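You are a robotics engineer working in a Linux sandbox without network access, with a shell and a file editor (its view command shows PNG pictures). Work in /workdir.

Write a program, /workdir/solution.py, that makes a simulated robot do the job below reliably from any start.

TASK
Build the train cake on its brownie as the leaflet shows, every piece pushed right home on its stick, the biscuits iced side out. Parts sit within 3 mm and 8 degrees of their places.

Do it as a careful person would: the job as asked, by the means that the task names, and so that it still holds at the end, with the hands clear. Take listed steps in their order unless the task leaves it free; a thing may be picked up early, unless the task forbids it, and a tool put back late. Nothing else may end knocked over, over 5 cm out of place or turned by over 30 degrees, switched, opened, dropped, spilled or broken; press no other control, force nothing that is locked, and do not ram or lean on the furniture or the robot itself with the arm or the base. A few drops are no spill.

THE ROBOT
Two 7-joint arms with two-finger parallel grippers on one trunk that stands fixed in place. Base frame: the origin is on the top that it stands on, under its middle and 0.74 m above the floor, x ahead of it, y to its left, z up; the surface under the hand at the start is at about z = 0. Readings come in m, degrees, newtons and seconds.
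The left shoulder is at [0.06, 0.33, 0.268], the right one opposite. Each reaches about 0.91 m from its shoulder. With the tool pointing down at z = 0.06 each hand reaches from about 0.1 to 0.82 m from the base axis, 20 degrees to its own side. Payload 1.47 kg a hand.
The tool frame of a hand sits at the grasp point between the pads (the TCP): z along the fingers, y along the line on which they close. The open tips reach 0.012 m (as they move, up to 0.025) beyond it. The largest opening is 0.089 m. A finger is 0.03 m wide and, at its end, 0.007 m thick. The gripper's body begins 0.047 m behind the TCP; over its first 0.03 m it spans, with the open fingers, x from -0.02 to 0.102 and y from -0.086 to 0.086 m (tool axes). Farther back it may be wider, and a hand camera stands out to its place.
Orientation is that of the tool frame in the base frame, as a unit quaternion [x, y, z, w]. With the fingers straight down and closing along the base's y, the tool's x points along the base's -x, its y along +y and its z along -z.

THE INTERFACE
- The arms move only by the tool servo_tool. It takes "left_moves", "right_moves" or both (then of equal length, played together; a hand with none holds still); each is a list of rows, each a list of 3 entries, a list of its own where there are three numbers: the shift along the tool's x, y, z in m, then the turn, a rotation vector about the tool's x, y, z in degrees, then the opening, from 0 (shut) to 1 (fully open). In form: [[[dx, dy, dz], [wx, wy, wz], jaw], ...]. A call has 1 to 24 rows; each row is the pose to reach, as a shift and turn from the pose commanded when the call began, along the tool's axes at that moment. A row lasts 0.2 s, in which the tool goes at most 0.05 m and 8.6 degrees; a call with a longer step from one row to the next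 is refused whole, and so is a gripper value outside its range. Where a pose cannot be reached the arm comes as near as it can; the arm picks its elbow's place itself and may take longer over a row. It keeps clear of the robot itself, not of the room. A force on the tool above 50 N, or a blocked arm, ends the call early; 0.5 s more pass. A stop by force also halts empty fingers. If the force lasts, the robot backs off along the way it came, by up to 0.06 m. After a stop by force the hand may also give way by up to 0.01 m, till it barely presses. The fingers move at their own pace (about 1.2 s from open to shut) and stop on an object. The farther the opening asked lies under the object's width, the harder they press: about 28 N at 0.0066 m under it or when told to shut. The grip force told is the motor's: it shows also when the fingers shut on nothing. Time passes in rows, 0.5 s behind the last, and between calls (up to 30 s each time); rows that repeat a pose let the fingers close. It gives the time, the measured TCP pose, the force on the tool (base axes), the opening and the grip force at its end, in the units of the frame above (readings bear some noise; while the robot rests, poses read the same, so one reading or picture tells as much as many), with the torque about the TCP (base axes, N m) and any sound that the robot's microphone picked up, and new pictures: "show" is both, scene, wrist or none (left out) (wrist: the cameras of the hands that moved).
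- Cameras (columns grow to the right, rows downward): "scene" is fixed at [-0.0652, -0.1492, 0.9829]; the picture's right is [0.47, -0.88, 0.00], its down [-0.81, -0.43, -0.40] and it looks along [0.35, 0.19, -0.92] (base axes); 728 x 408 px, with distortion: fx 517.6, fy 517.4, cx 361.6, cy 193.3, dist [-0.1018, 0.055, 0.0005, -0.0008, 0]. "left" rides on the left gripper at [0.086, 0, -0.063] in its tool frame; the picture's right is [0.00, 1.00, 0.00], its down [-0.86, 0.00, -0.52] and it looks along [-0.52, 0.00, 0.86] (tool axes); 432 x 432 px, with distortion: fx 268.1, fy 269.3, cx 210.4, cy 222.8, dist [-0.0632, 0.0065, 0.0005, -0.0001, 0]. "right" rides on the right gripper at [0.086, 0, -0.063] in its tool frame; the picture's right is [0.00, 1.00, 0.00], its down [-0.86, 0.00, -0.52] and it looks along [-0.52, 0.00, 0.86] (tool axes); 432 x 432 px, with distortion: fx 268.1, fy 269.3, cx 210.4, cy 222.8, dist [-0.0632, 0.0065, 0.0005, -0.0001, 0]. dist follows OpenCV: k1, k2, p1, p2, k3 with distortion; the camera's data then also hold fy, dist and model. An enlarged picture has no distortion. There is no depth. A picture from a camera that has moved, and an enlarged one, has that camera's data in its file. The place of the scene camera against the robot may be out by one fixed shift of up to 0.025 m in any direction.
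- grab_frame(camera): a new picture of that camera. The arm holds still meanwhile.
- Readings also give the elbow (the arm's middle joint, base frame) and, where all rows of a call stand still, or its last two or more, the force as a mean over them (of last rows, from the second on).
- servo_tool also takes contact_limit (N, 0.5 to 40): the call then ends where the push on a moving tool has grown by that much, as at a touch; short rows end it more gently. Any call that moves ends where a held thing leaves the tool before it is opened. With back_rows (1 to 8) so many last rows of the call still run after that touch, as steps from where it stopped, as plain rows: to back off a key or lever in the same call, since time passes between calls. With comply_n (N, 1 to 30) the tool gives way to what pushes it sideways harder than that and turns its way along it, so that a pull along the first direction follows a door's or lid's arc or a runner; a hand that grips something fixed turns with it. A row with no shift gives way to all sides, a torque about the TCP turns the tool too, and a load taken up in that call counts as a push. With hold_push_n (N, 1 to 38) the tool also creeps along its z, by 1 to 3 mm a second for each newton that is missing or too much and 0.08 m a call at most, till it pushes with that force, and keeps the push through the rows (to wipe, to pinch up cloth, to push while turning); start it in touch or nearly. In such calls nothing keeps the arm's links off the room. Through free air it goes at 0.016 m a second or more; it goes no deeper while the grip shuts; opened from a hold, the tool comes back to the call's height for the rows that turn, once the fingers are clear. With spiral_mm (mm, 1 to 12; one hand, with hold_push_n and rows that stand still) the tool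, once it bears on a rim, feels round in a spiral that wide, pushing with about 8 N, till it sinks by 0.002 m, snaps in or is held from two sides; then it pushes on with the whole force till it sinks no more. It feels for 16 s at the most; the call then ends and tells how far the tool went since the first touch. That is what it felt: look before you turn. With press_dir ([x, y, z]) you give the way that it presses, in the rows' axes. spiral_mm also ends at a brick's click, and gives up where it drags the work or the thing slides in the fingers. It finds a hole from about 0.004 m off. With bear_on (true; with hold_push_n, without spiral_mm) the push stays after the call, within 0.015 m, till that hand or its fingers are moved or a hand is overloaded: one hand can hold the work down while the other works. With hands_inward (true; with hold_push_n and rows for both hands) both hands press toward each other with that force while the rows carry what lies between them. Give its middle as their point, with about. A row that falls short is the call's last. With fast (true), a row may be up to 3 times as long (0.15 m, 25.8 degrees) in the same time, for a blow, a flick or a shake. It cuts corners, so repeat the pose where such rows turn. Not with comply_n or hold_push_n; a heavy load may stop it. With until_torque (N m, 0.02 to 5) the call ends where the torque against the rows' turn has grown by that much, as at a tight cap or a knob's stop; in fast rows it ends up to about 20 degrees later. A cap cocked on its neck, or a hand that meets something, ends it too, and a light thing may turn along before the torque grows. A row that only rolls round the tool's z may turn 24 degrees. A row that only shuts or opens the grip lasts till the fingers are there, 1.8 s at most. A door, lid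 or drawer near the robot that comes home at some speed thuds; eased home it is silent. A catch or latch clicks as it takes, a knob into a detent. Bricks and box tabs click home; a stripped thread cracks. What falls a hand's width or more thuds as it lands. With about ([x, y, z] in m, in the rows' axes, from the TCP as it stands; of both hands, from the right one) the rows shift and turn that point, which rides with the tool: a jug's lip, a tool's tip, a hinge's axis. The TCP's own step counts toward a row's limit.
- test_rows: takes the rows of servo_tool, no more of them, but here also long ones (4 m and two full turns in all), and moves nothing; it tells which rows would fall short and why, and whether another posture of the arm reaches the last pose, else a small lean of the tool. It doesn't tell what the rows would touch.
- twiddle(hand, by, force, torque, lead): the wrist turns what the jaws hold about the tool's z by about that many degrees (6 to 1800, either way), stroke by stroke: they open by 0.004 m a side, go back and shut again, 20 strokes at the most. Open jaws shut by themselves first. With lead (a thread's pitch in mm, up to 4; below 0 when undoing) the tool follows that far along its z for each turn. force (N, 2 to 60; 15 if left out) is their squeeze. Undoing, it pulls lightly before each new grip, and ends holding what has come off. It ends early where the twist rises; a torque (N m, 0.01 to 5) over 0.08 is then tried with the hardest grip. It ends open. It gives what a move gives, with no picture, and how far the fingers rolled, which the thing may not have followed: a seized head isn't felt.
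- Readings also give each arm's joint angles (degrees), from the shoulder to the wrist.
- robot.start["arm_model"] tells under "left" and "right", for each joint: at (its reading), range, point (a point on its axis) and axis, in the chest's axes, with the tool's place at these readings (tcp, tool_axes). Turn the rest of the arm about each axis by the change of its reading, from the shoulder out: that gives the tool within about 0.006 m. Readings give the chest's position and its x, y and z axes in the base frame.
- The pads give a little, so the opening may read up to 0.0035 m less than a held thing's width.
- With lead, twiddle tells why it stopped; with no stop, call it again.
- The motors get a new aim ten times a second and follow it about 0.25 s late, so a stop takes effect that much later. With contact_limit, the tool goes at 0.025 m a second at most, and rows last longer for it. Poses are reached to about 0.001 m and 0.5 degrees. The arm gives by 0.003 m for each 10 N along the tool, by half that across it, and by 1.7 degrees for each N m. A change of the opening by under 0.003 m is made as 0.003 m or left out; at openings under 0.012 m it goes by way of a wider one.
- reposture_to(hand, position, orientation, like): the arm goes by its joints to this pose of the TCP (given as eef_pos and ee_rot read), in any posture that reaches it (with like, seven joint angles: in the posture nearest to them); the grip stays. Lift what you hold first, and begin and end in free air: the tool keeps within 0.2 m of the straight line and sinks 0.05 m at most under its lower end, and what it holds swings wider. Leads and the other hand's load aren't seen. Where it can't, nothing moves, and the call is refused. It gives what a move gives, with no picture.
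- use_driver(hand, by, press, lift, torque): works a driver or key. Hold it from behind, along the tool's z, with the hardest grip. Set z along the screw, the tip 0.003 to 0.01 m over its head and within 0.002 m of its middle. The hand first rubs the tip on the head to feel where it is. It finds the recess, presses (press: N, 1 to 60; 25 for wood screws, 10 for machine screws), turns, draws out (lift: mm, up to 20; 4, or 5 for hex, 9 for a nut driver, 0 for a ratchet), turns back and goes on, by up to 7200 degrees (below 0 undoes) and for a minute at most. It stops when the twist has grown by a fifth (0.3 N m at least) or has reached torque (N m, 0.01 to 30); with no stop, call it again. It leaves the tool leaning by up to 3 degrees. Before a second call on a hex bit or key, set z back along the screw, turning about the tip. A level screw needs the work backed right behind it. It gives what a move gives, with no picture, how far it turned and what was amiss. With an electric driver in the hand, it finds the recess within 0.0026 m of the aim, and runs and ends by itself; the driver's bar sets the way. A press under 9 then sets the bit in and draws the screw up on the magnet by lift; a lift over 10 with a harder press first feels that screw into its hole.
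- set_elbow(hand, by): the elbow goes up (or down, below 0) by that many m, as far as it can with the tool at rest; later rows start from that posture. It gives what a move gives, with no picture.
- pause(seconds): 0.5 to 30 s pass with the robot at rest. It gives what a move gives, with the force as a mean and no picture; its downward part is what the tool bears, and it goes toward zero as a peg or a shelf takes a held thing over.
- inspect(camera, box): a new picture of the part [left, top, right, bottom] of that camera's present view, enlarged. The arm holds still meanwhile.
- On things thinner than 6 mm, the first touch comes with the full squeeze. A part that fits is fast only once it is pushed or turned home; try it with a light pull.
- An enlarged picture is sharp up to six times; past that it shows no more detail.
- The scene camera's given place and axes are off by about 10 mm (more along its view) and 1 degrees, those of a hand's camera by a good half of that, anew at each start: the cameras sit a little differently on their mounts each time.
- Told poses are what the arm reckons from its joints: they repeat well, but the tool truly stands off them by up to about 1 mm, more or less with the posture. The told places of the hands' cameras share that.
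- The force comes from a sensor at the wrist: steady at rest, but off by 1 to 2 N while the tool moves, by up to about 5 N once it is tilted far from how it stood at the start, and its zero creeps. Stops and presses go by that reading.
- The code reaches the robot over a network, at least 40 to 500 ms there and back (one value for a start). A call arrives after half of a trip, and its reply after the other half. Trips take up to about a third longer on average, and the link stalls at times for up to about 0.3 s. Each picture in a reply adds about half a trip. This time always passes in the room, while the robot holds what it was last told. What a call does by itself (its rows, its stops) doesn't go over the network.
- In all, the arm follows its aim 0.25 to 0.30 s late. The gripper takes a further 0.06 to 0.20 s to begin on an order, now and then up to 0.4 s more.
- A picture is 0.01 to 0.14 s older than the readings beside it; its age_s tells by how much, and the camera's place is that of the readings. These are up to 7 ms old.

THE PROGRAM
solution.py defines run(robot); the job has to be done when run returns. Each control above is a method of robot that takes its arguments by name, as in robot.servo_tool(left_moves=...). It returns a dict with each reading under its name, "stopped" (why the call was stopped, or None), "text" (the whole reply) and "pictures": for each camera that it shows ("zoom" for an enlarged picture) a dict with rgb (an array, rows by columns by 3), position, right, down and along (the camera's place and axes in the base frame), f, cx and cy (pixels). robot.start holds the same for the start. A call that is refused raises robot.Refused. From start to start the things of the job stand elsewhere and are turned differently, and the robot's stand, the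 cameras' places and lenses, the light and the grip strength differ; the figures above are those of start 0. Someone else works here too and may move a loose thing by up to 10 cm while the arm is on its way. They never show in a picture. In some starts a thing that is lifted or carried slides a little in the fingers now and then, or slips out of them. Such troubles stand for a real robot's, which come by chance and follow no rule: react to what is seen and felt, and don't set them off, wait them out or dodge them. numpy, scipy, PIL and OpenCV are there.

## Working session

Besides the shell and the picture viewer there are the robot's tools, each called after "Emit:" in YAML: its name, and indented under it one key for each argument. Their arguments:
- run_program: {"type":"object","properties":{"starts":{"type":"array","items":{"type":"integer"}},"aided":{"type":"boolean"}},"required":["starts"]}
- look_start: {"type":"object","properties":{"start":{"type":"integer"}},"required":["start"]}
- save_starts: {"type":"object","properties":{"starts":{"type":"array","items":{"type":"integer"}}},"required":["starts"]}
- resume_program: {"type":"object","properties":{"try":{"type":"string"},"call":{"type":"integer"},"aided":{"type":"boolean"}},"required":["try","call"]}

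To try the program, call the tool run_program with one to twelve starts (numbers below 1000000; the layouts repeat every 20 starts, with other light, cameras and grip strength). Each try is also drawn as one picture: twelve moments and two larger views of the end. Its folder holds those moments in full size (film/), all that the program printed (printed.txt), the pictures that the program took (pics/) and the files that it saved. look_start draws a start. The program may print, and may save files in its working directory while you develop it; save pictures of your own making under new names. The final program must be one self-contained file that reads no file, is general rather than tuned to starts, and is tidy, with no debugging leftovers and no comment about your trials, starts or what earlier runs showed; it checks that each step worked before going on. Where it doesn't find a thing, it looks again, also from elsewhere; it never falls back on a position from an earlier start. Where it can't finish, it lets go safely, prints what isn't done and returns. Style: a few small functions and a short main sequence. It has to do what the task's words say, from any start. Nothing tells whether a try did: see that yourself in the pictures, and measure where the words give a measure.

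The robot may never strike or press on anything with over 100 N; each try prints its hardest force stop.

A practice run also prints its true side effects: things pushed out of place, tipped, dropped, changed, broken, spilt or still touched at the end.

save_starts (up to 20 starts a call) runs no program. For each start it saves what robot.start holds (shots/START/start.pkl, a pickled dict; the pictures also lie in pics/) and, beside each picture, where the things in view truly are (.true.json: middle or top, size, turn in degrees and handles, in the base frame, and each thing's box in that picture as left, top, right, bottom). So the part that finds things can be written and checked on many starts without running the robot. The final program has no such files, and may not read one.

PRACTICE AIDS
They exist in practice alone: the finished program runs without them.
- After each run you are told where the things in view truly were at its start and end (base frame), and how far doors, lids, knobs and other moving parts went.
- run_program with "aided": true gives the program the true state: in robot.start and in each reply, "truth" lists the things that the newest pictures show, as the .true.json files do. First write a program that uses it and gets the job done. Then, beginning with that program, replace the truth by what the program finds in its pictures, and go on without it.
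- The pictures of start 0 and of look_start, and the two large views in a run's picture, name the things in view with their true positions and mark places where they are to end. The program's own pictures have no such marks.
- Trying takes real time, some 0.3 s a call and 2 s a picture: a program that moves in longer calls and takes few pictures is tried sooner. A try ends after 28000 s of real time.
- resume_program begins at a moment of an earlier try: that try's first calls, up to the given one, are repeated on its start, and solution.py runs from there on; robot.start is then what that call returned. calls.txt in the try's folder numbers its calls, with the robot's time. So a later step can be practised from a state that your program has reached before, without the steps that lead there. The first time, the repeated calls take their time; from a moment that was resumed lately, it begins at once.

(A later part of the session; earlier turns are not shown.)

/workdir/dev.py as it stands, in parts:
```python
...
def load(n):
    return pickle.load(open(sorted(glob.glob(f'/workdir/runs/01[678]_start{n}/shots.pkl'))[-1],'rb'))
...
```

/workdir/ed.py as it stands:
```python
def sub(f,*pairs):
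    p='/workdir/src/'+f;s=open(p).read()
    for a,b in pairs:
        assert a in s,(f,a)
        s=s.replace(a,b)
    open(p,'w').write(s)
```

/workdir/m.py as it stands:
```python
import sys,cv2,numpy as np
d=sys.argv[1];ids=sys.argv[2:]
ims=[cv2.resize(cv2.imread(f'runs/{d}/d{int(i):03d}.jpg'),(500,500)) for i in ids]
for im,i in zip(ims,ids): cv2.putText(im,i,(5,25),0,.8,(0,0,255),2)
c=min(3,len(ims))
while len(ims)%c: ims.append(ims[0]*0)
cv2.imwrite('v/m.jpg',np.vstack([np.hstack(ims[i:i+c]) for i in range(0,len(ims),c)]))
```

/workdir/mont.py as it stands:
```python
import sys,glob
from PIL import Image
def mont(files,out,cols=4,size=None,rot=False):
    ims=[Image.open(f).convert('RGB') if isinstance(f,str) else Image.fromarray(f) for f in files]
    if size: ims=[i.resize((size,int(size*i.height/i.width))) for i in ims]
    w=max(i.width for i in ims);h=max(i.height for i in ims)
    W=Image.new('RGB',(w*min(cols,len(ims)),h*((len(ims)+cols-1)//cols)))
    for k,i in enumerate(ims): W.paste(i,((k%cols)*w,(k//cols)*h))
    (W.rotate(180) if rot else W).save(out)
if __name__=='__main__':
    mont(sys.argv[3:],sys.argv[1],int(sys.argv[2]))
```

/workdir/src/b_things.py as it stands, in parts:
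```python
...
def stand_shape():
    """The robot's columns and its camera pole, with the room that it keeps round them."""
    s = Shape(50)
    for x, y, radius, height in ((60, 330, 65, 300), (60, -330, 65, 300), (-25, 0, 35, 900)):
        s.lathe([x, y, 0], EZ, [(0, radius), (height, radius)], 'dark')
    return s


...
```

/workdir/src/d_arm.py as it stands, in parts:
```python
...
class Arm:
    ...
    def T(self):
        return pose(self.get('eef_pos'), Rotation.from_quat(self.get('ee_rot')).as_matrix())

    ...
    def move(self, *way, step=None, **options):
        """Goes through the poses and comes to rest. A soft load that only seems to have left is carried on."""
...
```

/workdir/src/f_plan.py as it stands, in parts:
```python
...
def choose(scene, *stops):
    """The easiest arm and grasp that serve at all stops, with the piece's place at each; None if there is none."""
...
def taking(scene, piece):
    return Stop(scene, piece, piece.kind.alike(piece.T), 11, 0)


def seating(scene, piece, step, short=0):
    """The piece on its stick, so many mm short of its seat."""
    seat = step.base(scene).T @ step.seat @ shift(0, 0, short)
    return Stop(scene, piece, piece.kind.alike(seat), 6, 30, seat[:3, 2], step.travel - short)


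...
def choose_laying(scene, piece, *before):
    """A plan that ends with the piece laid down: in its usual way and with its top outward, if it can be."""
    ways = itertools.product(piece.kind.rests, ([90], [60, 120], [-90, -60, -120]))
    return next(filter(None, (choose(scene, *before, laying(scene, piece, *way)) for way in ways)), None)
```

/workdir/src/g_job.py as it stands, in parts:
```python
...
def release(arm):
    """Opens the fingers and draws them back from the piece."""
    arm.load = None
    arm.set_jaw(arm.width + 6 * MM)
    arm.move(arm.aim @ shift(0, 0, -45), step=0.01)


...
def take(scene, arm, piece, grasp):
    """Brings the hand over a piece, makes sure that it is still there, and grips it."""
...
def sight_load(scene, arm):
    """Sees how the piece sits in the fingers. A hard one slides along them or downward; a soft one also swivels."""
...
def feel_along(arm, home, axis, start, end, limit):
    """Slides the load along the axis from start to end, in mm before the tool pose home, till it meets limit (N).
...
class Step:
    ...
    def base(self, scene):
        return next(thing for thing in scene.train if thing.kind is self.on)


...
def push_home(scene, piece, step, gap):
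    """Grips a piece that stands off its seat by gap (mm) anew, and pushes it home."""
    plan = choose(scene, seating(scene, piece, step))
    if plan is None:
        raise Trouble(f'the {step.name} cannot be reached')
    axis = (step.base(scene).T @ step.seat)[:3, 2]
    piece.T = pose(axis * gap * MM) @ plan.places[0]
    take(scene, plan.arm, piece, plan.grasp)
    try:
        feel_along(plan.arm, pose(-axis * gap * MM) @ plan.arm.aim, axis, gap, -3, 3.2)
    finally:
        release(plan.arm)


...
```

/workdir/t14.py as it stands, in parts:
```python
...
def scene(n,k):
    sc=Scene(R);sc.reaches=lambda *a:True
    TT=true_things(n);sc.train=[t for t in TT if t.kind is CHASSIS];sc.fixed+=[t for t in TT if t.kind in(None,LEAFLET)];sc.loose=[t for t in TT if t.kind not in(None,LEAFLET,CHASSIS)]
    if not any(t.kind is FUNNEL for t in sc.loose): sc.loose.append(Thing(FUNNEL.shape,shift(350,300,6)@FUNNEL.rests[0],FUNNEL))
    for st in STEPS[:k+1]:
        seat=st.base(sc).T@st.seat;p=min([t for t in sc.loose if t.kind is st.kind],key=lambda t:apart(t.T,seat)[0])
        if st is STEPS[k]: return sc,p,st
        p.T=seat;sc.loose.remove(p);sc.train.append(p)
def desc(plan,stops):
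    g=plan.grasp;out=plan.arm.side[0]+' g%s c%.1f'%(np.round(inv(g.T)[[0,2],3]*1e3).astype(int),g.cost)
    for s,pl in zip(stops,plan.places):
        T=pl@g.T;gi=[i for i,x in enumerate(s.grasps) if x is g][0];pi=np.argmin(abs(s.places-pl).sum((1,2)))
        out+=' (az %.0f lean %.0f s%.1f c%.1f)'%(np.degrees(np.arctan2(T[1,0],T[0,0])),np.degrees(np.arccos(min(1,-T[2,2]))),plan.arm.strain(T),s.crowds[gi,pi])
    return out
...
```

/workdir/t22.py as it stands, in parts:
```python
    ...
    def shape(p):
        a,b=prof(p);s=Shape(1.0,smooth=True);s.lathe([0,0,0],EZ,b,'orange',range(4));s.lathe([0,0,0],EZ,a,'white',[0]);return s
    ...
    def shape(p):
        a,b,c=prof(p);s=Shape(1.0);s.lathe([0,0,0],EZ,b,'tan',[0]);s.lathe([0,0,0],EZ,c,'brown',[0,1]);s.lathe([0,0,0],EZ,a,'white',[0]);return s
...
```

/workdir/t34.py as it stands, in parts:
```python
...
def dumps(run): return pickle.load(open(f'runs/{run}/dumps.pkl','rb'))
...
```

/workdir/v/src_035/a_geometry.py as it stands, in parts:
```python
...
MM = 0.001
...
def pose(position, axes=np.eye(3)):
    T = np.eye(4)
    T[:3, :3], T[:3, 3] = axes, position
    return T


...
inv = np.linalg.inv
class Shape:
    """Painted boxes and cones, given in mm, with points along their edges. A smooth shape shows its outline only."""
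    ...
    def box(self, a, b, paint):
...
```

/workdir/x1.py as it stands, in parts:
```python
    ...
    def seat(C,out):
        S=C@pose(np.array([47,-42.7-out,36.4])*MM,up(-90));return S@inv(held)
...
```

View /workdir/v/m.jpg

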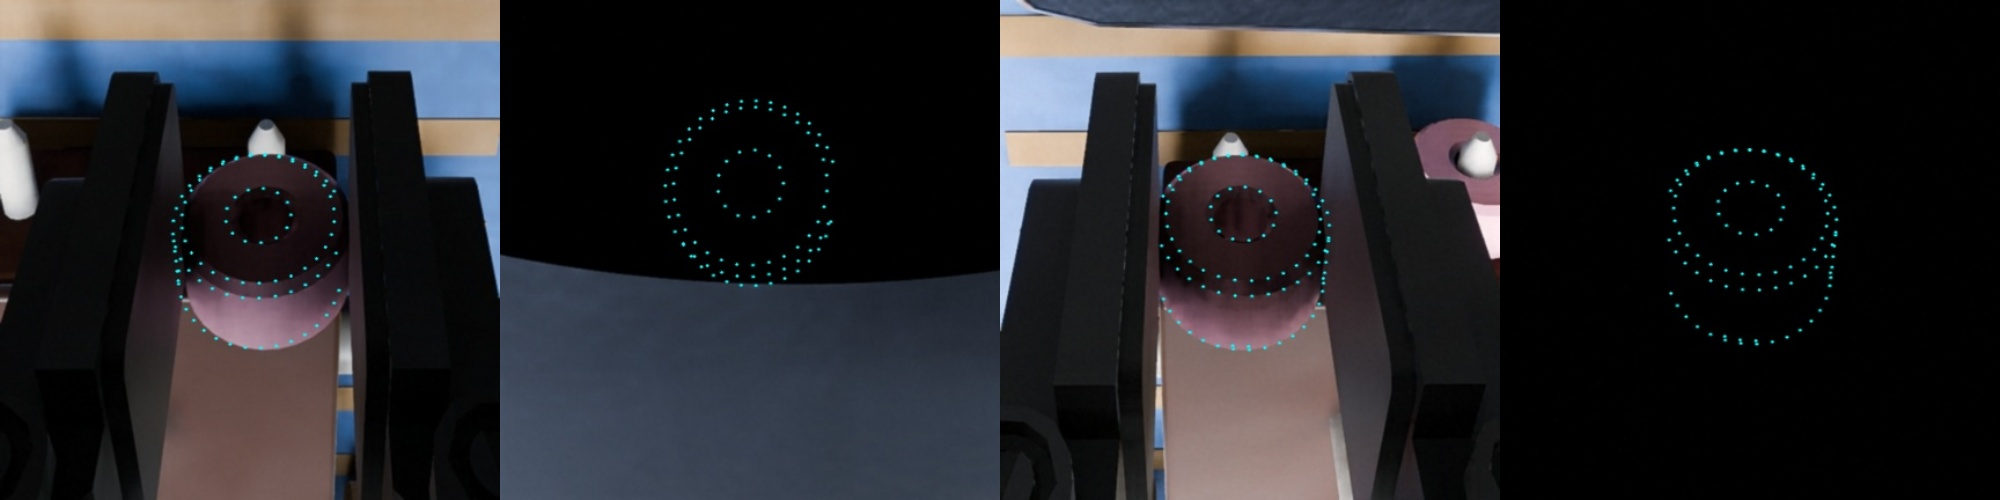

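```bash
cd /workdir && ls runs/034_start46 | grep -v '^d[0-9]'; ls runs/034_start46/film | head -20; sed -n '/===== left buffer/,/===== boiler /p' runs/034_start46/log.txt | cut -c1-170 | grep -v "confirm\| out " | head -40
```

```text
calls.txt
dumps.pkl
film
film.png
log.txt
pics
printed.txt
solution.py
00_0s.png
01_48s.png
02_93s.png
03_155s.png
04_221s.png
05_302s.png
06_426s.png
07_591s.png
08_812s.png
09_948s.png
10_1108s.png
11_1232s.png
 777 ===== left buffer 454.80 394.60
 792       flips 0.89 0.00
 792   recheck ring sweet 0.89 @[195.0 -295.8 34.2] d<[0.2 -0.6 0.2] [-0.0 -2.5 2.6]>
 804 plan right 10.34 grasp 3.47 strain [2.9 0.9] crowd [2.3 0.8] checks 1162 <[207.0 -290.4 54.4] az -0 lean 15 to 90> <[151.6 -9.8 57.4] az -178 lean 15 to -89>
     (d041)
 815   grip 4.50 22.00 24.70
 819   in hand 0.81 1 @[-11.6 0.4 21.4] d<[0.9 0.4 -0.1] [-0.0 -0.5 0.1]> 24.30
     (d042)
 820 plan right 1.67 grasp 0 strain [0.5] crowd [1.2] checks 8 <[152.0 -4.8 58.7] az -178 lean 0 to -17>
 834   in hand 0.90 1 @[-12.0 -0.5 21.4] d<[-0.5 -0.9 0.1] [-0.0 0.6 -0.2]> 23.90
     (d043)
 835   base 0.58 @[254.3 19.5 67.9] d<[0.7 -1.1 -0.4] [-0.4 -0.0 -0.1]>
     (d044)
 840   in hand 0.00 12 @[-11.9 -0.5 21.7] d<[0.2 0.0 0.2] [-0.0 -0.2 0.0]> 24.40
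     (d045)
 840 TROUBLE the ring sweet is not to be seen in the fingers
 842 plan right 0.07 grasp 0 strain [0.1] crowd [0.0] checks 3 <[284.5 -422.1 38.4] az -90 lean 0 to -75>
 871   felt to -3.00
 884       flips 0.71 0.00
 884   recheck ring sweet 0.71 @[289.0 -409.4 10.1] d<[1.9 0.2 -0.4] [0.2 -0.0 -0.5]>
 891 plan right 4.53 grasp 2.77 strain [0.1 0.1] crowd [0.8 0.8] checks 586 <[289.1 -397.5 28.1] az -91 lean 0 to -91> <[152.0 -5.0 54.8] az 2 lean 0 to -178>
     (d046)
 905   grip 4.50 21.30 16.80
 908   in hand 0.85 1 @[12.4 0.0 18.1] d<[0.2 0.0 0.2] [0.0 0.2 0.1]> 16.90
     (d047)
 909 plan right 0.84 grasp 0 strain [0.1] crowd [0.7] checks 5 <[151.7 -4.9 55.1] az 2 lean 0 to 112>
 921   in hand 0.98 1 @[11.7 0.8 17.4] d<[-0.7 0.7 -0.7] [0.0 -0.3 0.4]> 16.90
     (d048)
 922   base 0.93 @[253.3 19.5 67.8] d<[-1.1 -0.0 -0.1] [-0.1 0.1 0.1]>
     (d049)
 926   in hand 1.00 1 @[11.6 0.9 17.7] d<[-0.1 0.1 0.3] [-0.0 0.1 -0.1]> 16.80
     (d050)
 926   base 0.97 @[253.4 19.7 67.7] d<[-0.1 0.2 -0.0] [0.0 0.1 0.1]>
     (d051)
 945   felt to -1.50
 950   base 0.94 @[253.7 19.6 67.7] d<[0.3 -0.2 -0.0] [-0.0 0.0 -0.1]>
     (d052)
 951   seated left buffer 0.69 5 <[0.1 -0.0 0.1] [-0.1 -0.2 0.0]>
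     (d053)
 951 ===== boiler 514.90 611.20
```

View /workdir/runs/034_start46/film/07_591s.png

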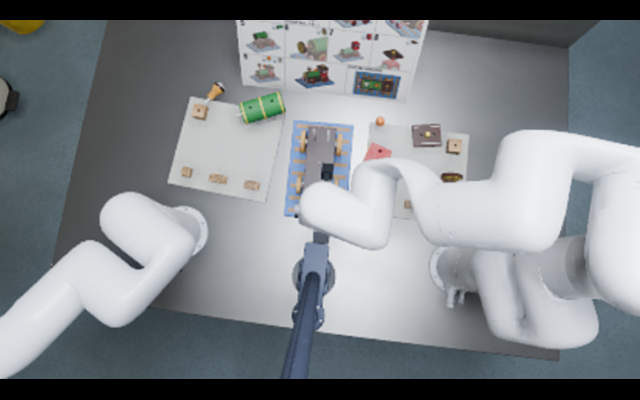

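```bash
cd /workdir && python m.py 034_start46 44 && cp v/m.jpg v/m1.jpg && python m.py 034_start36 36 && python - <<'EOF'
import cv2,numpy as np,glob
a=[cv2.imread('v/m1.jpg'),cv2.imread('v/m.jpg'),cv2.resize(cv2.imread('runs/035_start41/d046.jpg'),(500,500))]
cv2.imwrite('v/m.jpg',np.hstack(a))
EOF
```

```text
(no output)
```

View /workdir/v/m.jpg

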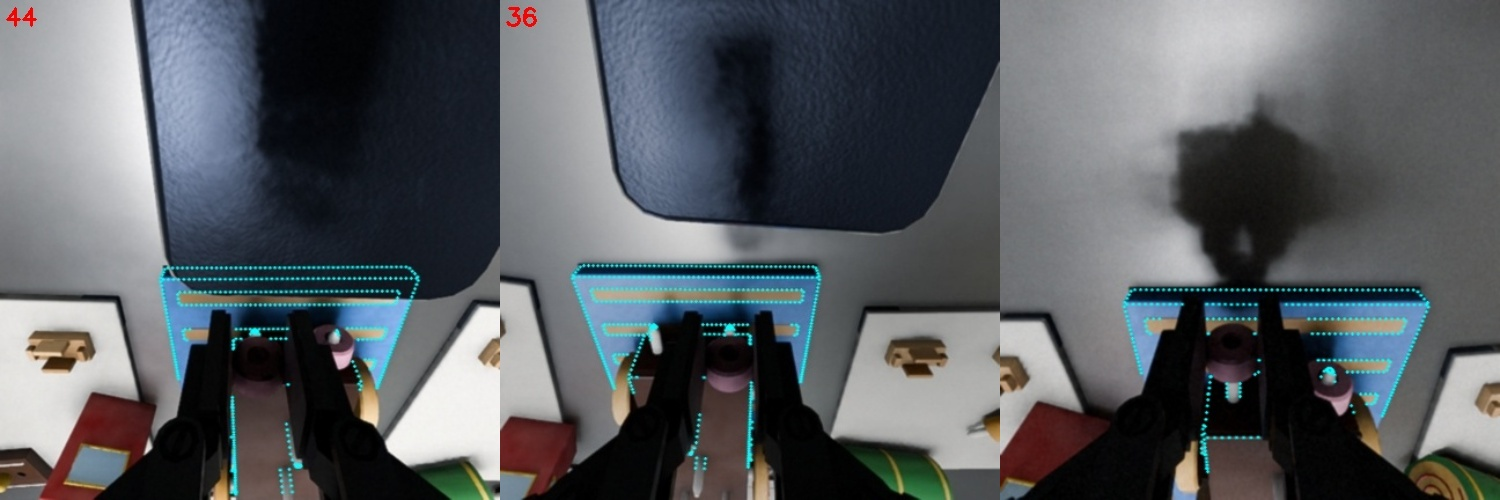

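```bash
cd /workdir && export OMP_NUM_THREADS=1 && python - <<'EOF'
from dev import *
def ray(run,n,u,v):
    x=pickle.load(open(f'runs/{run}/dumps.pkl','rb'))[n];im=cv2.imread(f'runs/{run}/d{n:03d}.jpg');s=im.shape[0]/500
    for f in glob.glob(f'runs/{run}/pics/*zoom.json'):
        j=json.load(open(f))
        if abs(j['f']-x['f'])<.01 and np.abs(np.array(j['position'])-x['told'][:3,3]).max()<1e-6: break
    d=x['T'][:3,:3]@np.array([(u*s-j['cx'])/j['f'],(v*s-j['cy'])/j['f'],1]);return x['T'][:3,3],d
for h in (.09,.1,.11,.12,.125,.13,.135):
    out=[]
    for a in (('034_start46',44,330,297),('034_start36',36,275,225),('034_start46',44,160,250),('034_start46',44,130,0),('034_start36',36,115,180),('034_start36',36,90,0),('034_start36',36,440,200),('034_start36',36,500,60)):
        o,d=ray(*a);out.append((o+d*(h-o[2])/d[2])[:2]*1e3)
    print(h,np.round(out).tolist())
print(ray('034_start46',44,330,297)[0],ray('034_start36',36,275,225)[0])
EOF
python - <<'EOF'
import cv2,numpy as np
a=cv2.imread('/workdir/runs/034_start46/film.png');print(a.shape)
cv2.imwrite('/workdir/v/m.jpg',cv2.resize(a[-a.shape[0]*2//5:],None,fx=1,fy=1))
EOF
```

```text
0.09 [[85.0, 8.0], [80.0, 4.0], [73.0, -32.0], [31.0, -32.0], [72.0, -32.0], [42.0, -31.0], [71.0, 41.0], [45.0, 40.0]]
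0.1 [[77.0, 3.0], [75.0, 3.0], [67.0, -29.0], [33.0, -29.0], [69.0, -28.0], [44.0, -27.0], [68.0, 33.0], [46.0, 32.0]]
0.11 [[69.0, -1.0], [71.0, 1.0], [62.0, -26.0], [35.0, -26.0], [65.0, -23.0], [45.0, -23.0], [65.0, 26.0], [47.0, 25.0]]
0.12 [[61.0, -5.0], [66.0, -1.0], [56.0, -23.0], [37.0, -23.0], [62.0, -19.0], [47.0, -19.0], [62.0, 18.0], [48.0, 18.0]]
0.125 [[57.0, -7.0], [64.0, -2.0], [53.0, -22.0], [38.0, -21.0], [60.0, -17.0], [48.0, -17.0], [60.0, 14.0], [49.0, 14.0]]
0.13 [[53.0, -9.0], [62.0, -2.0], [50.0, -20.0], [39.0, -20.0], [59.0, -15.0], [49.0, -15.0], [59.0, 10.0], [49.0, 10.0]]
0.135 [[49.0, -11.0], [59.0, -3.0], [47.0, -18.0], [40.0, -18.0], [57.0, -13.0], [49.0, -13.0], [57.0, 7.0], [50.0, 6.0]]
[ 0.04 -0.02  0.14] [ 0.05 -0.01  0.15]
(1000, 1280, 3)
```

View /workdir/v/m.jpg

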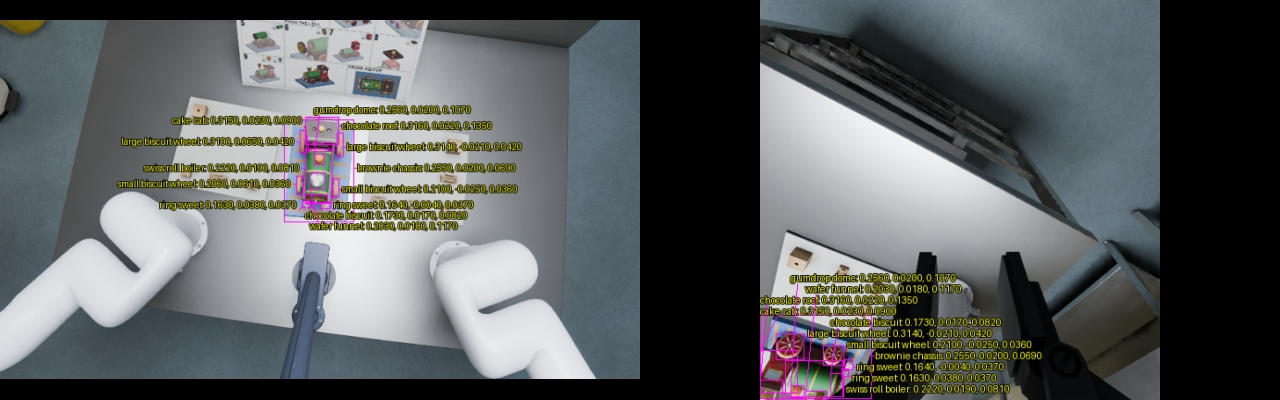

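```bash
cd /workdir && export OMP_NUM_THREADS=1 OPENBLAS_NUM_THREADS=1 && cat t14.py && python - <<'EOF'
from ed import sub
sub('b_things.py',("""    s = Shape(50)
    for x, y, radius, height in""","""    s = Shape(50)
    s.box([-25, -31, 0], [78, 31, 108], 'dark')
    for x, y, radius, height in"""))
EOF
```

```text
"""planner chains from every rest: t14.py LAYOUT STEPINDEX [rests]"""
from dev import *
class R:
    start=pickle.load(open('/workdir/shots/0/start.pkl','rb'))
def scene(n,k):
    sc=Scene(R);sc.reaches=lambda *a:True
    TT=true_things(n);sc.train=[t for t in TT if t.kind is CHASSIS];sc.fixed+=[t for t in TT if t.kind in(None,LEAFLET)];sc.loose=[t for t in TT if t.kind not in(None,LEAFLET,CHASSIS)]
    if not any(t.kind is FUNNEL for t in sc.loose): sc.loose.append(Thing(FUNNEL.shape,shift(350,300,6)@FUNNEL.rests[0],FUNNEL))
    for st in STEPS[:k+1]:
        seat=st.base(sc).T@st.seat;p=min([t for t in sc.loose if t.kind is st.kind],key=lambda t:apart(t.T,seat)[0])
        if st is STEPS[k]: return sc,p,st
        p.T=seat;sc.loose.remove(p);sc.train.append(p)
def desc(plan,stops):
    g=plan.grasp;out=plan.arm.side[0]+' g%s c%.1f'%(np.round(inv(g.T)[[0,2],3]*1e3).astype(int),g.cost)
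    for s,pl in zip(stops,plan.places):
        T=pl@g.T;gi=[i for i,x in enumerate(s.grasps) if x is g][0];pi=np.argmin(abs(s.places-pl).sum((1,2)))
        out+=' (az %.0f lean %.0f s%.1f c%.1f)'%(np.degrees(np.arctan2(T[1,0],T[0,0])),np.degrees(np.arccos(min(1,-T[2,2]))),plan.arm.strain(T),s.crowds[gi,pi])
    return out
def chain(sc,p,st):
    out=[]
    for _ in range(3):
        start=taking(sc,p)
        for short in st.shorts:
            end=seating(sc,p,st,short)
            if plan:=choose(sc,start,end): return out+['SEAT short %g '%short+desc(plan,(start,end))]
        for (i,rest),yaws in itertools.product(enumerate(p.kind.rests),((90,-90),(60,120,-60,-120))):
            end=laying(sc,p,rest,yaws)
            if plan:=choose(sc,start,end): out.append('lay%d '%i+desc(plan,(start,end)));p.T=plan.places[1];break
        else: break
    return out+['FAIL']
if __name__=='__main__':
    n,k=int(sys.argv[1]),int(sys.argv[2])
    for i in (map(int,sys.argv[3:]) if len(sys.argv)>3 else range(len(STEPS[k].kind.rests))):
        for yaw in (20,130):
            sc,p,st=scene(n,k);t=time.time()
            if i>=0:
                rest=p.kind.rests[i];rest=pose([0,0,-p.at(rest).points[:,2].min()]-p.at(rest).centre*[1,1,0])@rest
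                p.T=pose(roomy_spots(sc,p)[0])@turn(EZ,yaw)@rest
            elif yaw>20: continue
            print(n,st.name,'rest',i,'yaw',yaw,' -> '.join(chain(sc,p,st)),'%.0fs'%(time.time()-t),flush=True)
```

```bash
cd /workdir && export OMP_NUM_THREADS=1 OPENBLAS_NUM_THREADS=1 && cat > t36.py <<'EOF'
from t14 import *
import t14
def chain(sc,p,st):
    out=[]
    for _ in range(3):
        start=taking(sc,p)
        for short in st.shorts:
            end=seating(sc,p,st,short)
            if plan:=choose(sc,start,end): return out+['SEAT short %g '%short+desc(plan,(start,end))]
        if plan:=choose_laying(sc,p,start): out.append('lay');p.T=plan.places[1]
        else: break
    return out+['FAIL']
for n in map(int,sys.argv[2:]):
    for k in map(int,sys.argv[1].split(',')):
        sc,p,st=scene(n,k);t=time.time()
        print(n,np.round(sc.train[0].T[:2,3]*1e3),st.name,' -> '.join(chain(sc,p,st)),'%.0fs'%(time.time()-t),flush=True)
EOF
(timeout 560 python t36.py 4,5,7 0 1 2 3 4 5 6 7 8 9 > v/a.txt &  timeout 560 python t36.py 4,5,7 10 11 12 13 14 15 16 17 18 19 > v/b.txt; wait); cat v/a.txt v/b.txt | cut -c1-150
```

```text
0 [253.  19.] right buffer SEAT short 0 l g[12 21] c3.5 (az -4 lean 15 s3.5 c0.9) (az 1 lean 0 s0.1 c0.8) 4s
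0 [253.  19.] left buffer SEAT short 9.5 r g[ 7 21] c1.6 (az -2 lean 15 s1.1 c0.4) (az 5 lean 21 s0.8 c0.8) 8s
0 [253.  19.] boiler door SEAT short 0 r g[12 11] c2.1 (az -2 lean 15 s0.4 c0.1) (az 1 lean 0 s0.2 c2.5) 1s
1 [313. -66.] right buffer SEAT short 0 l g[12 21] c3.5 (az 7 lean 0 s0.5 c0.1) (az 0 lean 0 s0.2 c0.8) 3s
1 [313. -66.] left buffer SEAT short 0 r g[-12  21] c3.5 (az 0 lean 0 s0.0 c0.1) (az -180 lean 0 s0.9 c0.8) 2s
1 [313. -66.] boiler door SEAT short 0 r g[12 11] c2.1 (az 0 lean 0 s0.0 c0.0) (az 0 lean 0 s0.1 c2.5) 1s
2 [304. -28.] right buffer SEAT short 0 l g[12 21] c3.5 (az 0 lean 15 s0.5 c0.9) (az 2 lean 0 s0.2 c0.8) 3s
2 [304. -28.] left buffer SEAT short 0 r g[-12  21] c3.5 (az 0 lean 0 s0.4 c0.1) (az -178 lean 0 s0.8 c0.8) 3s
2 [304. -28.] boiler door SEAT short 0 r g[12 11] c2.1 (az 0 lean 15 s0.4 c0.1) (az 2 lean 0 s0.1 c2.5) 2s
3 [235.  28.] right buffer SEAT short 0 r g[-12  21] c3.5 (az 5 lean 0 s0.0 c0.1) (az 6 lean 0 s0.3 c0.8) 2s
3 [235.  28.] left buffer SEAT short 0 l g[-12  21] c3.5 (az 0 lean 0 s0.4 c0.1) (az 6 lean 0 s0.2 c0.8) 2s
3 [235.  28.] boiler door SEAT short 0 r g[12 11] c2.1 (az 5 lean 0 s0.0 c0.0) (az -174 lean 0 s1.7 c2.5) 3s
4 [304. -15.] right buffer SEAT short 0 r g[12 21] c3.5 (az -1 lean 15 s2.3 c0.9) (az 1 lean 0 s0.2 c0.8) 3s
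10 [320. -87.] right buffer SEAT short 0 l g[12 21] c3.5 (az -5 lean 0 s0.0 c0.1) (az -2 lean 0 s0.3 c0.8) 2s
10 [320. -87.] left buffer SEAT short 0 r g[-12  21] c3.5 (az 3 lean 0 s0.1 c0.1) (az 178 lean 0 s0.9 c0.8) 2s
10 [320. -87.] boiler door SEAT short 0 r g[12 11] c2.1 (az 3 lean 0 s0.0 c0.0) (az -2 lean 0 s0.1 c2.5) 1s
11 [250.  64.] right buffer SEAT short 0 l g[-12  21] c3.5 (az 0 lean 15 s0.7 c0.9) (az 179 lean 0 s0.5 c0.8) 2s
11 [250.  64.] left buffer SEAT short 0 r g[12 21] c3.5 (az 3 lean 15 s1.8 c0.9) (az -1 lean 0 s0.2 c0.8) 4s
11 [250.  64.] boiler door SEAT short 0 r g[12 11] c2.1 (az 3 lean 0 s0.0 c0.0) (az -1 lean 0 s0.3 c2.5) 1sTraceback (most recent call last):
  File "/workdir/t36.py", line 15, in <module>
    sc,p,st=scene(n,k);t=time.time()
            ~~~~~^^^^^
  File "/workdir/t14.py", line 10, in scene
    seat=st.base(sc).T@st.seat;p=min([t for t in sc.loose if t.kind is st.kind],key=lambda t:apart(t.T,seat)[0])
                                 ~~~^^^^^^^^^^^^^^^^^^^^^^^^^^^^^^^^^^^^^^^^^^^^^^^^^^^^^^^^^^^^^^^^^^^^^^^^^^^^
ValueError: min() iterable argument is empty
Traceback (most recent call last):
  File "/workdir/t36.py", line 15, in <module>
    sc,p,st=scene(n,k);t=time.time()
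            ~~~~~^^^^^
  File "/workdir/t14.py", line 10, in scene
    seat=st.base(sc).T@st.seat;p=min([t for t in sc.loose if t.kind is st.kind],key=lambda t:apart(t.T,seat)[0])
                                 ~~~^^^^^^^^^^^^^^^^^^^^^^^^^^^^^^^^^^^^^^^^^^^^^^^^^^^^^^^^^^^^^^^^^^^^^^^^^^^^
ValueError: min() iterable argument is empty
```

```bash
cd /workdir && export OMP_NUM_THREADS=1 OPENBLAS_NUM_THREADS=1 && sed -i 's/        sc,p,st=scene(n,k);t=time.time()/        try: sc,p,st=scene(n,k);t=time.time()\n        except ValueError: continue/' t36.py && (timeout 560 python t36.py 4,5,7 5 6 7 8 9 > v/a.txt &  timeout 560 python t36.py 4,5,7 13 14 15 16 17 18 19 > v/b.txt; wait); cat v/a.txt v/b.txt | cut -c1-150 | grep -v "door SEAT short 0"
```

```text
5 [321.  -4.] right buffer SEAT short 0 l g[12 21] c3.5 (az 6 lean 15 s0.7 c0.9) (az -1 lean 0 s0.1 c0.8) 3s
5 [321.  -4.] left buffer SEAT short 0 r g[12 21] c3.5 (az 0 lean 15 s1.2 c0.9) (az -1 lean 0 s0.1 c0.8) 4s
6 [253.  21.] right buffer SEAT short 9.5 l g[10 21] c2.2 (az -4 lean 15 s0.4 c0.3) (az -2 lean 21 s0.8 c0.2) 8s
6 [253.  21.] left buffer SEAT short 9.5 r g[10 21] c2.2 (az 0 lean 15 s0.8 c0.3) (az 6 lean 21 s0.8 c0.2) 10s
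7 [318.  64.] right buffer SEAT short 0 l g[12 21] c3.5 (az -2 lean 15 s0.4 c0.9) (az -1 lean 0 s0.1 c0.8) 3s
7 [318.  64.] left buffer SEAT short 0 r g[12 21] c3.5 (az 0 lean 15 s0.4 c1.0) (az -1 lean 0 s0.2 c0.8) 3s
8 [256. -84.] right buffer SEAT short 0 r g[-12  21] c3.5 (az -4 lean 15 s0.6 c0.9) (az 179 lean 0 s0.5 c0.8) 3s
9 [260.  14.] right buffer SEAT short 0 l g[-12  21] c3.5 (az -7 lean 15 s0.4 c1.0) (az 178 lean 21 s1.1 c1.1) 3s
9 [260.  14.] left buffer SEAT short 9.5 r g[ 7 21] c1.6 (az -6 lean 15 s1.6 c0.4) (az -2 lean 21 s0.8 c0.8) 9s
13 [262.  24.] right buffer SEAT short 0 l g[-12  21] c3.5 (az -3 lean 15 s0.4 c0.0) (az -178 lean 21 s1.0 c1.1) 2s
13 [262.  24.] left buffer SEAT short 9.5 r g[10 21] c2.2 (az 4 lean 15 s0.4 c0.3) (az 2 lean 21 s0.8 c0.2) 8s
14 [270.  25.] right buffer SEAT short 0 l g[-12  21] c3.5 (az -4 lean 15 s0.4 c1.0) (az -176 lean 21 s1.0 c1.1) 3s
14 [270.  25.] left buffer SEAT short 9.5 r g[10 21] c2.2 (az -1 lean 15 s0.7 c0.3) (az 4 lean 21 s0.8 c0.2) 9s
15 [255.  93.] right buffer SEAT short 0 l g[-12  21] c3.5 (az 0 lean 15 s0.7 c0.9) (az -178 lean 0 s0.5 c0.8) 3s
15 [255.  93.] left buffer SEAT short 0 r g[12 21] c3.5 (az 4 lean 15 s0.7 c0.9) (az 2 lean 0 s0.3 c0.8) 3s
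16 [271. -18.] right buffer SEAT short 9.5 l g[10 21] c2.2 (az 5 lean 15 s0.8 c0.3) (az 0 lean 21 s0.8 c0.2) 9s
17 [313. -26.] right buffer SEAT short 0 r g[12 21] c3.5 (az 9 lean 15 s0.4 c0.9) (az 5 lean 0 s0.1 c0.8) 3s
18 [ 335. -120.] right buffer SEAT short 0 l g[12 21] c3.5 (az 0 lean 0 s0.0 c0.1) (az 4 lean 0 s0.4 c0.8) 2s
18 [ 335. -120.] left buffer SEAT short 0 r g[12 21] c3.5 (az 4 lean 0 s0.0 c0.1) (az 4 lean 0 s0.0 c0.8) 2s
19 [325.  26.] right buffer SEAT short 0 l g[-12  21] c3.5 (az 10 lean 15 s0.4 c0.9) (az 178 lean 15 s0.9 c1.1) 3s
19 [325.  26.] left buffer SEAT short 0 r g[-12  21] c3.5 (az 1 lean 0 s0.2 c0.1) (az 178 lean 0 s0.7 c0.8) 2s
```

```bash
cd /workdir && sed -n '/===== left buffer/,/===== boiler /p' runs/035_start69/log.txt | cut -c1-170 | grep -v "confirm\| out \|(d0" | head -16; sed -n '/===== left buffer/,/===== boiler /p' runs/035_start43/log.txt | cut -c1-170 | grep -v "confirm\|(d0\|flips" | sed -n '18,62p'
```

```text
 889 ===== left buffer 496.00 440.40
 905       flips 0.82 0.00
 905   recheck ring sweet 0.82 @[185.2 -301.5 34.6] d<[0.3 0.1 0.7] [-0.0 -0.3 -0.1]>
 912 plan right 9.64 grasp 3.47 strain [3.0 0.3] crowd [2.0 0.8] checks 1018 <[198.3 -297.7 54.5] az -7 lean 15 to 78> <[153.4 2.4 60.4] az 172 lean 0 to 172>
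 924   grip 4.50 21.90 17.20
 928   in hand 0.77 12 @[-12.0 0.0 21.2] d<[0.2 0.0 0.3] [0.0 1.2 0.1]> 17.30
 928 plan right 2.86 grasp 0 strain [0.8] crowd [2.1] checks 11 <[153.6 7.7 59.7] az 172 lean 15 to 88>
 941   in hand 0.83 12 @[-12.9 -0.5 21.2] d<[-0.9 -0.5 -0.1] [-0.0 -0.9 -0.3]> 16.50
 942   base 0.63 @[258.7 9.0 68.1] d<[0.6 0.1 -2.0] [-0.2 -0.2 0.2]>
 944 TROUBLE the arm fell short
 945 plan right 0.06 grasp 0 strain [0.0] crowd [0.0] checks 3 <[284.5 -433.1 38.0] az -90 lean 1 to -85>
 968   felt to 0.00
 983       flips 0.66 0.00
 983   recheck ring sweet 0.66 @[282.7 -421.3 10.2] d<[-3.1 -1.6 -0.1] [0.2 -0.0 -0.2]>
 989 plan right 4.54 grasp 2.77 strain [0.1 0.2] crowd [0.7 0.8] checks 624 <[282.7 -409.4 28.2] az -90 lean 0 to -90> <[153.8 2.1 55.1] az -8 lean 0 to 172>
 999   grip 4.50 21.30 16.50
 947   felt to 1.50
 953   base 0.42 @[231.5 30.9 68.4] d<[-3.9 -1.4 -0.5] [0.0 -0.0 1.2]>
 955   seated left buffer 0.57 5 <[0.1 0.0 -4.2] [0.7 -1.2 -0.0]>
 972   base 0.73 @[223.3 29.9 69.9] d<[-8.1 -0.9 1.5] [0.1 -0.1 -0.2]>
 972   seated left buffer 0.86 5 <[1.0 0.0 -10.6] [1.1 -9.0 -0.0]>
 978 plan left 3.02 grasp 2.07 strain [0.2] crowd [0.8] checks 715 <[322.7 64.4 53.2] az 8 lean 0 to 8>
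 994   grip 4.50 21.10 16.00
1000     out 7.57 push 3.28 side [0.0 -0.3 -0.1] g 16.50 [1.2 0.8 0.5]
1000   felt to 7.57
1004   base 0.68 @[221.9 30.7 69.6] d<[-1.5 0.8 -0.3] [0.0 0.1 0.3]>
1005   seated left buffer 0.81 5 <[0.2 -0.1 -10.9] [-0.1 -4.3 0.0]>
1018   base 0.74 @[222.1 30.2 69.8] d<[0.3 -0.4 0.2] [0.1 -0.1 0.2]>
1018   seated left buffer 0.93 4 <[0.8 -0.1 -10.0] [1.0 -8.6 -0.0]>
1023 plan left 3.02 grasp 2.07 strain [0.2] crowd [0.8] checks 715 <[321.2 65.6 53.2] az 8 lean 0 to 8>
1037   grip 4.50 21.10 16.30
1043     out 7.02 push 2.80 side [-0.1 0.5 -0.3] g 16.20 [0.9 0.1 0.4]
1047     out 4.02 push 3.51 side [-0.2 1.2 -0.5] g 16.30 [1.4 0.4 0.4]
1047   felt to 4.02
1054   base 0.65 @[218.4 30.4 69.8] d<[-3.8 0.3 0.1] [0.1 0.1 0.2]>
1055   seated left buffer 0.87 3 <[0.2 -0.3 -9.7] [-0.1 -4.5 -0.0]>
1067   base 0.74 @[218.6 30.2 69.6] d<[0.3 -0.4 -0.2] [-0.1 -0.0 0.2]>
1067   seated left buffer 0.95 3 <[0.6 0.1 -9.2] [1.1 -5.2 -0.0]>
1072 plan left 3.01 grasp 2.07 strain [0.1] crowd [0.8] checks 719 <[317.4 66.2 53.0] az 9 lean 0 to 9>
1085   grip 4.50 21.10 16.50
1090     out 6.19 push 0.31 side [0.1 -0.6 -0.3] g 16.70 [0.2 -0.3 -0.2]
1094     out 3.19 push 3.02 side [-0.1 0.6 -0.1] g 16.10 [0.9 0.1 0.2]
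1096     out 1.69 push 3.34 side [-0.0 0.0 -0.3] g 16.20 [1.4 0.6 0.1]
1096   felt to 1.69
1100   base 0.68 @[215.6 30.7 69.8] d<[-3.0 0.5 0.2] [-0.1 0.0 0.3]>
1101   seated left buffer 0.88 3 <[-0.2 -0.1 -6.5] [0.5 0.2 0.0]>
1114   base 0.73 @[215.8 30.5 69.6] d<[0.2 -0.2 -0.2] [-0.0 -0.0 0.1]>
1114   seated left buffer 0.95 2 <[0.5 0.1 -5.8] [0.5 1.6 -0.0]>
1119 plan left 3.01 grasp 2.07 strain [0.1] crowd [0.8] checks 729 <[314.3 67.3 52.9] az 9 lean 0 to 9>
1130   grip 4.50 21.70 15.90
1134     out 3.00 push 0.51 side [-0.0 0.0 -0.2] g 16.50 [0.5 -0.9 -1.0]
1136     out 1.50 push -0.05 side [0.0 -0.3 0.3] g 16.40 [0.2 -0.1 -0.6]
1140     out 0.00 push 2.41 side [-0.1 0.5 -0.1] g 15.90 [1.0 -0.3 -0.8]
1144     out -1.50 push 3.36 side [-0.1 0.8 -0.1] g 17.10 [0.8 -0.4 -0.2]
1144   felt to -1.50
1148   base 0.66 @[214.1 30.3 69.6] d<[-1.7 -0.1 -0.0] [0.1 0.1 -0.0]>
1149   seated left buffer 0.97 1 <[-0.2 -0.1 -1.4] [0.0 0.6 0.0]>
1149 ===== boiler 781.20 600.30
```

```bash
cd /workdir && python - <<'EOF'
from ed import sub
sub('g_job.py',('''    """Grips a piece that stands off its seat by gap (mm) anew, and pushes it home."""''',
'''    """Grips a piece that stands off its seat by gap (mm) anew, sets it straight and pushes it home."""'''),
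("""    axis = (step.base(scene).T @ step.seat)[:3, 2]
    piece.T = pose(axis * gap * MM) @ plan.places[0]
    take(scene, plan.arm, piece, plan.grasp)
    try:
        feel_along(plan.arm, pose(-axis * gap * MM) @ plan.arm.aim, axis, gap, -3, 3.2)
    finally:
        release(plan.arm)
""","""    arm, seat, axis = plan.arm, plan.places[0], (step.base(scene).T @ step.seat)[:3, 2]
    piece.T = pose(axis * gap * MM) @ seat
    take(scene, arm, piece, plan.grasp)
    try:
        if not piece.kind.soft:
            sight_load(scene, arm)
            arm.move(pose(piece.T[:3, 3], seat[:3, :3]) @ inv(arm.held))
        feel_along(arm, pose(-axis * gap * MM) @ arm.aim, axis, gap, -3, 3.2)
    finally:
        release(arm)
"""))
EOF
./build.sh; rm -rf v/src_037; cp -r src v/src_037
```

```text
(no output)
```

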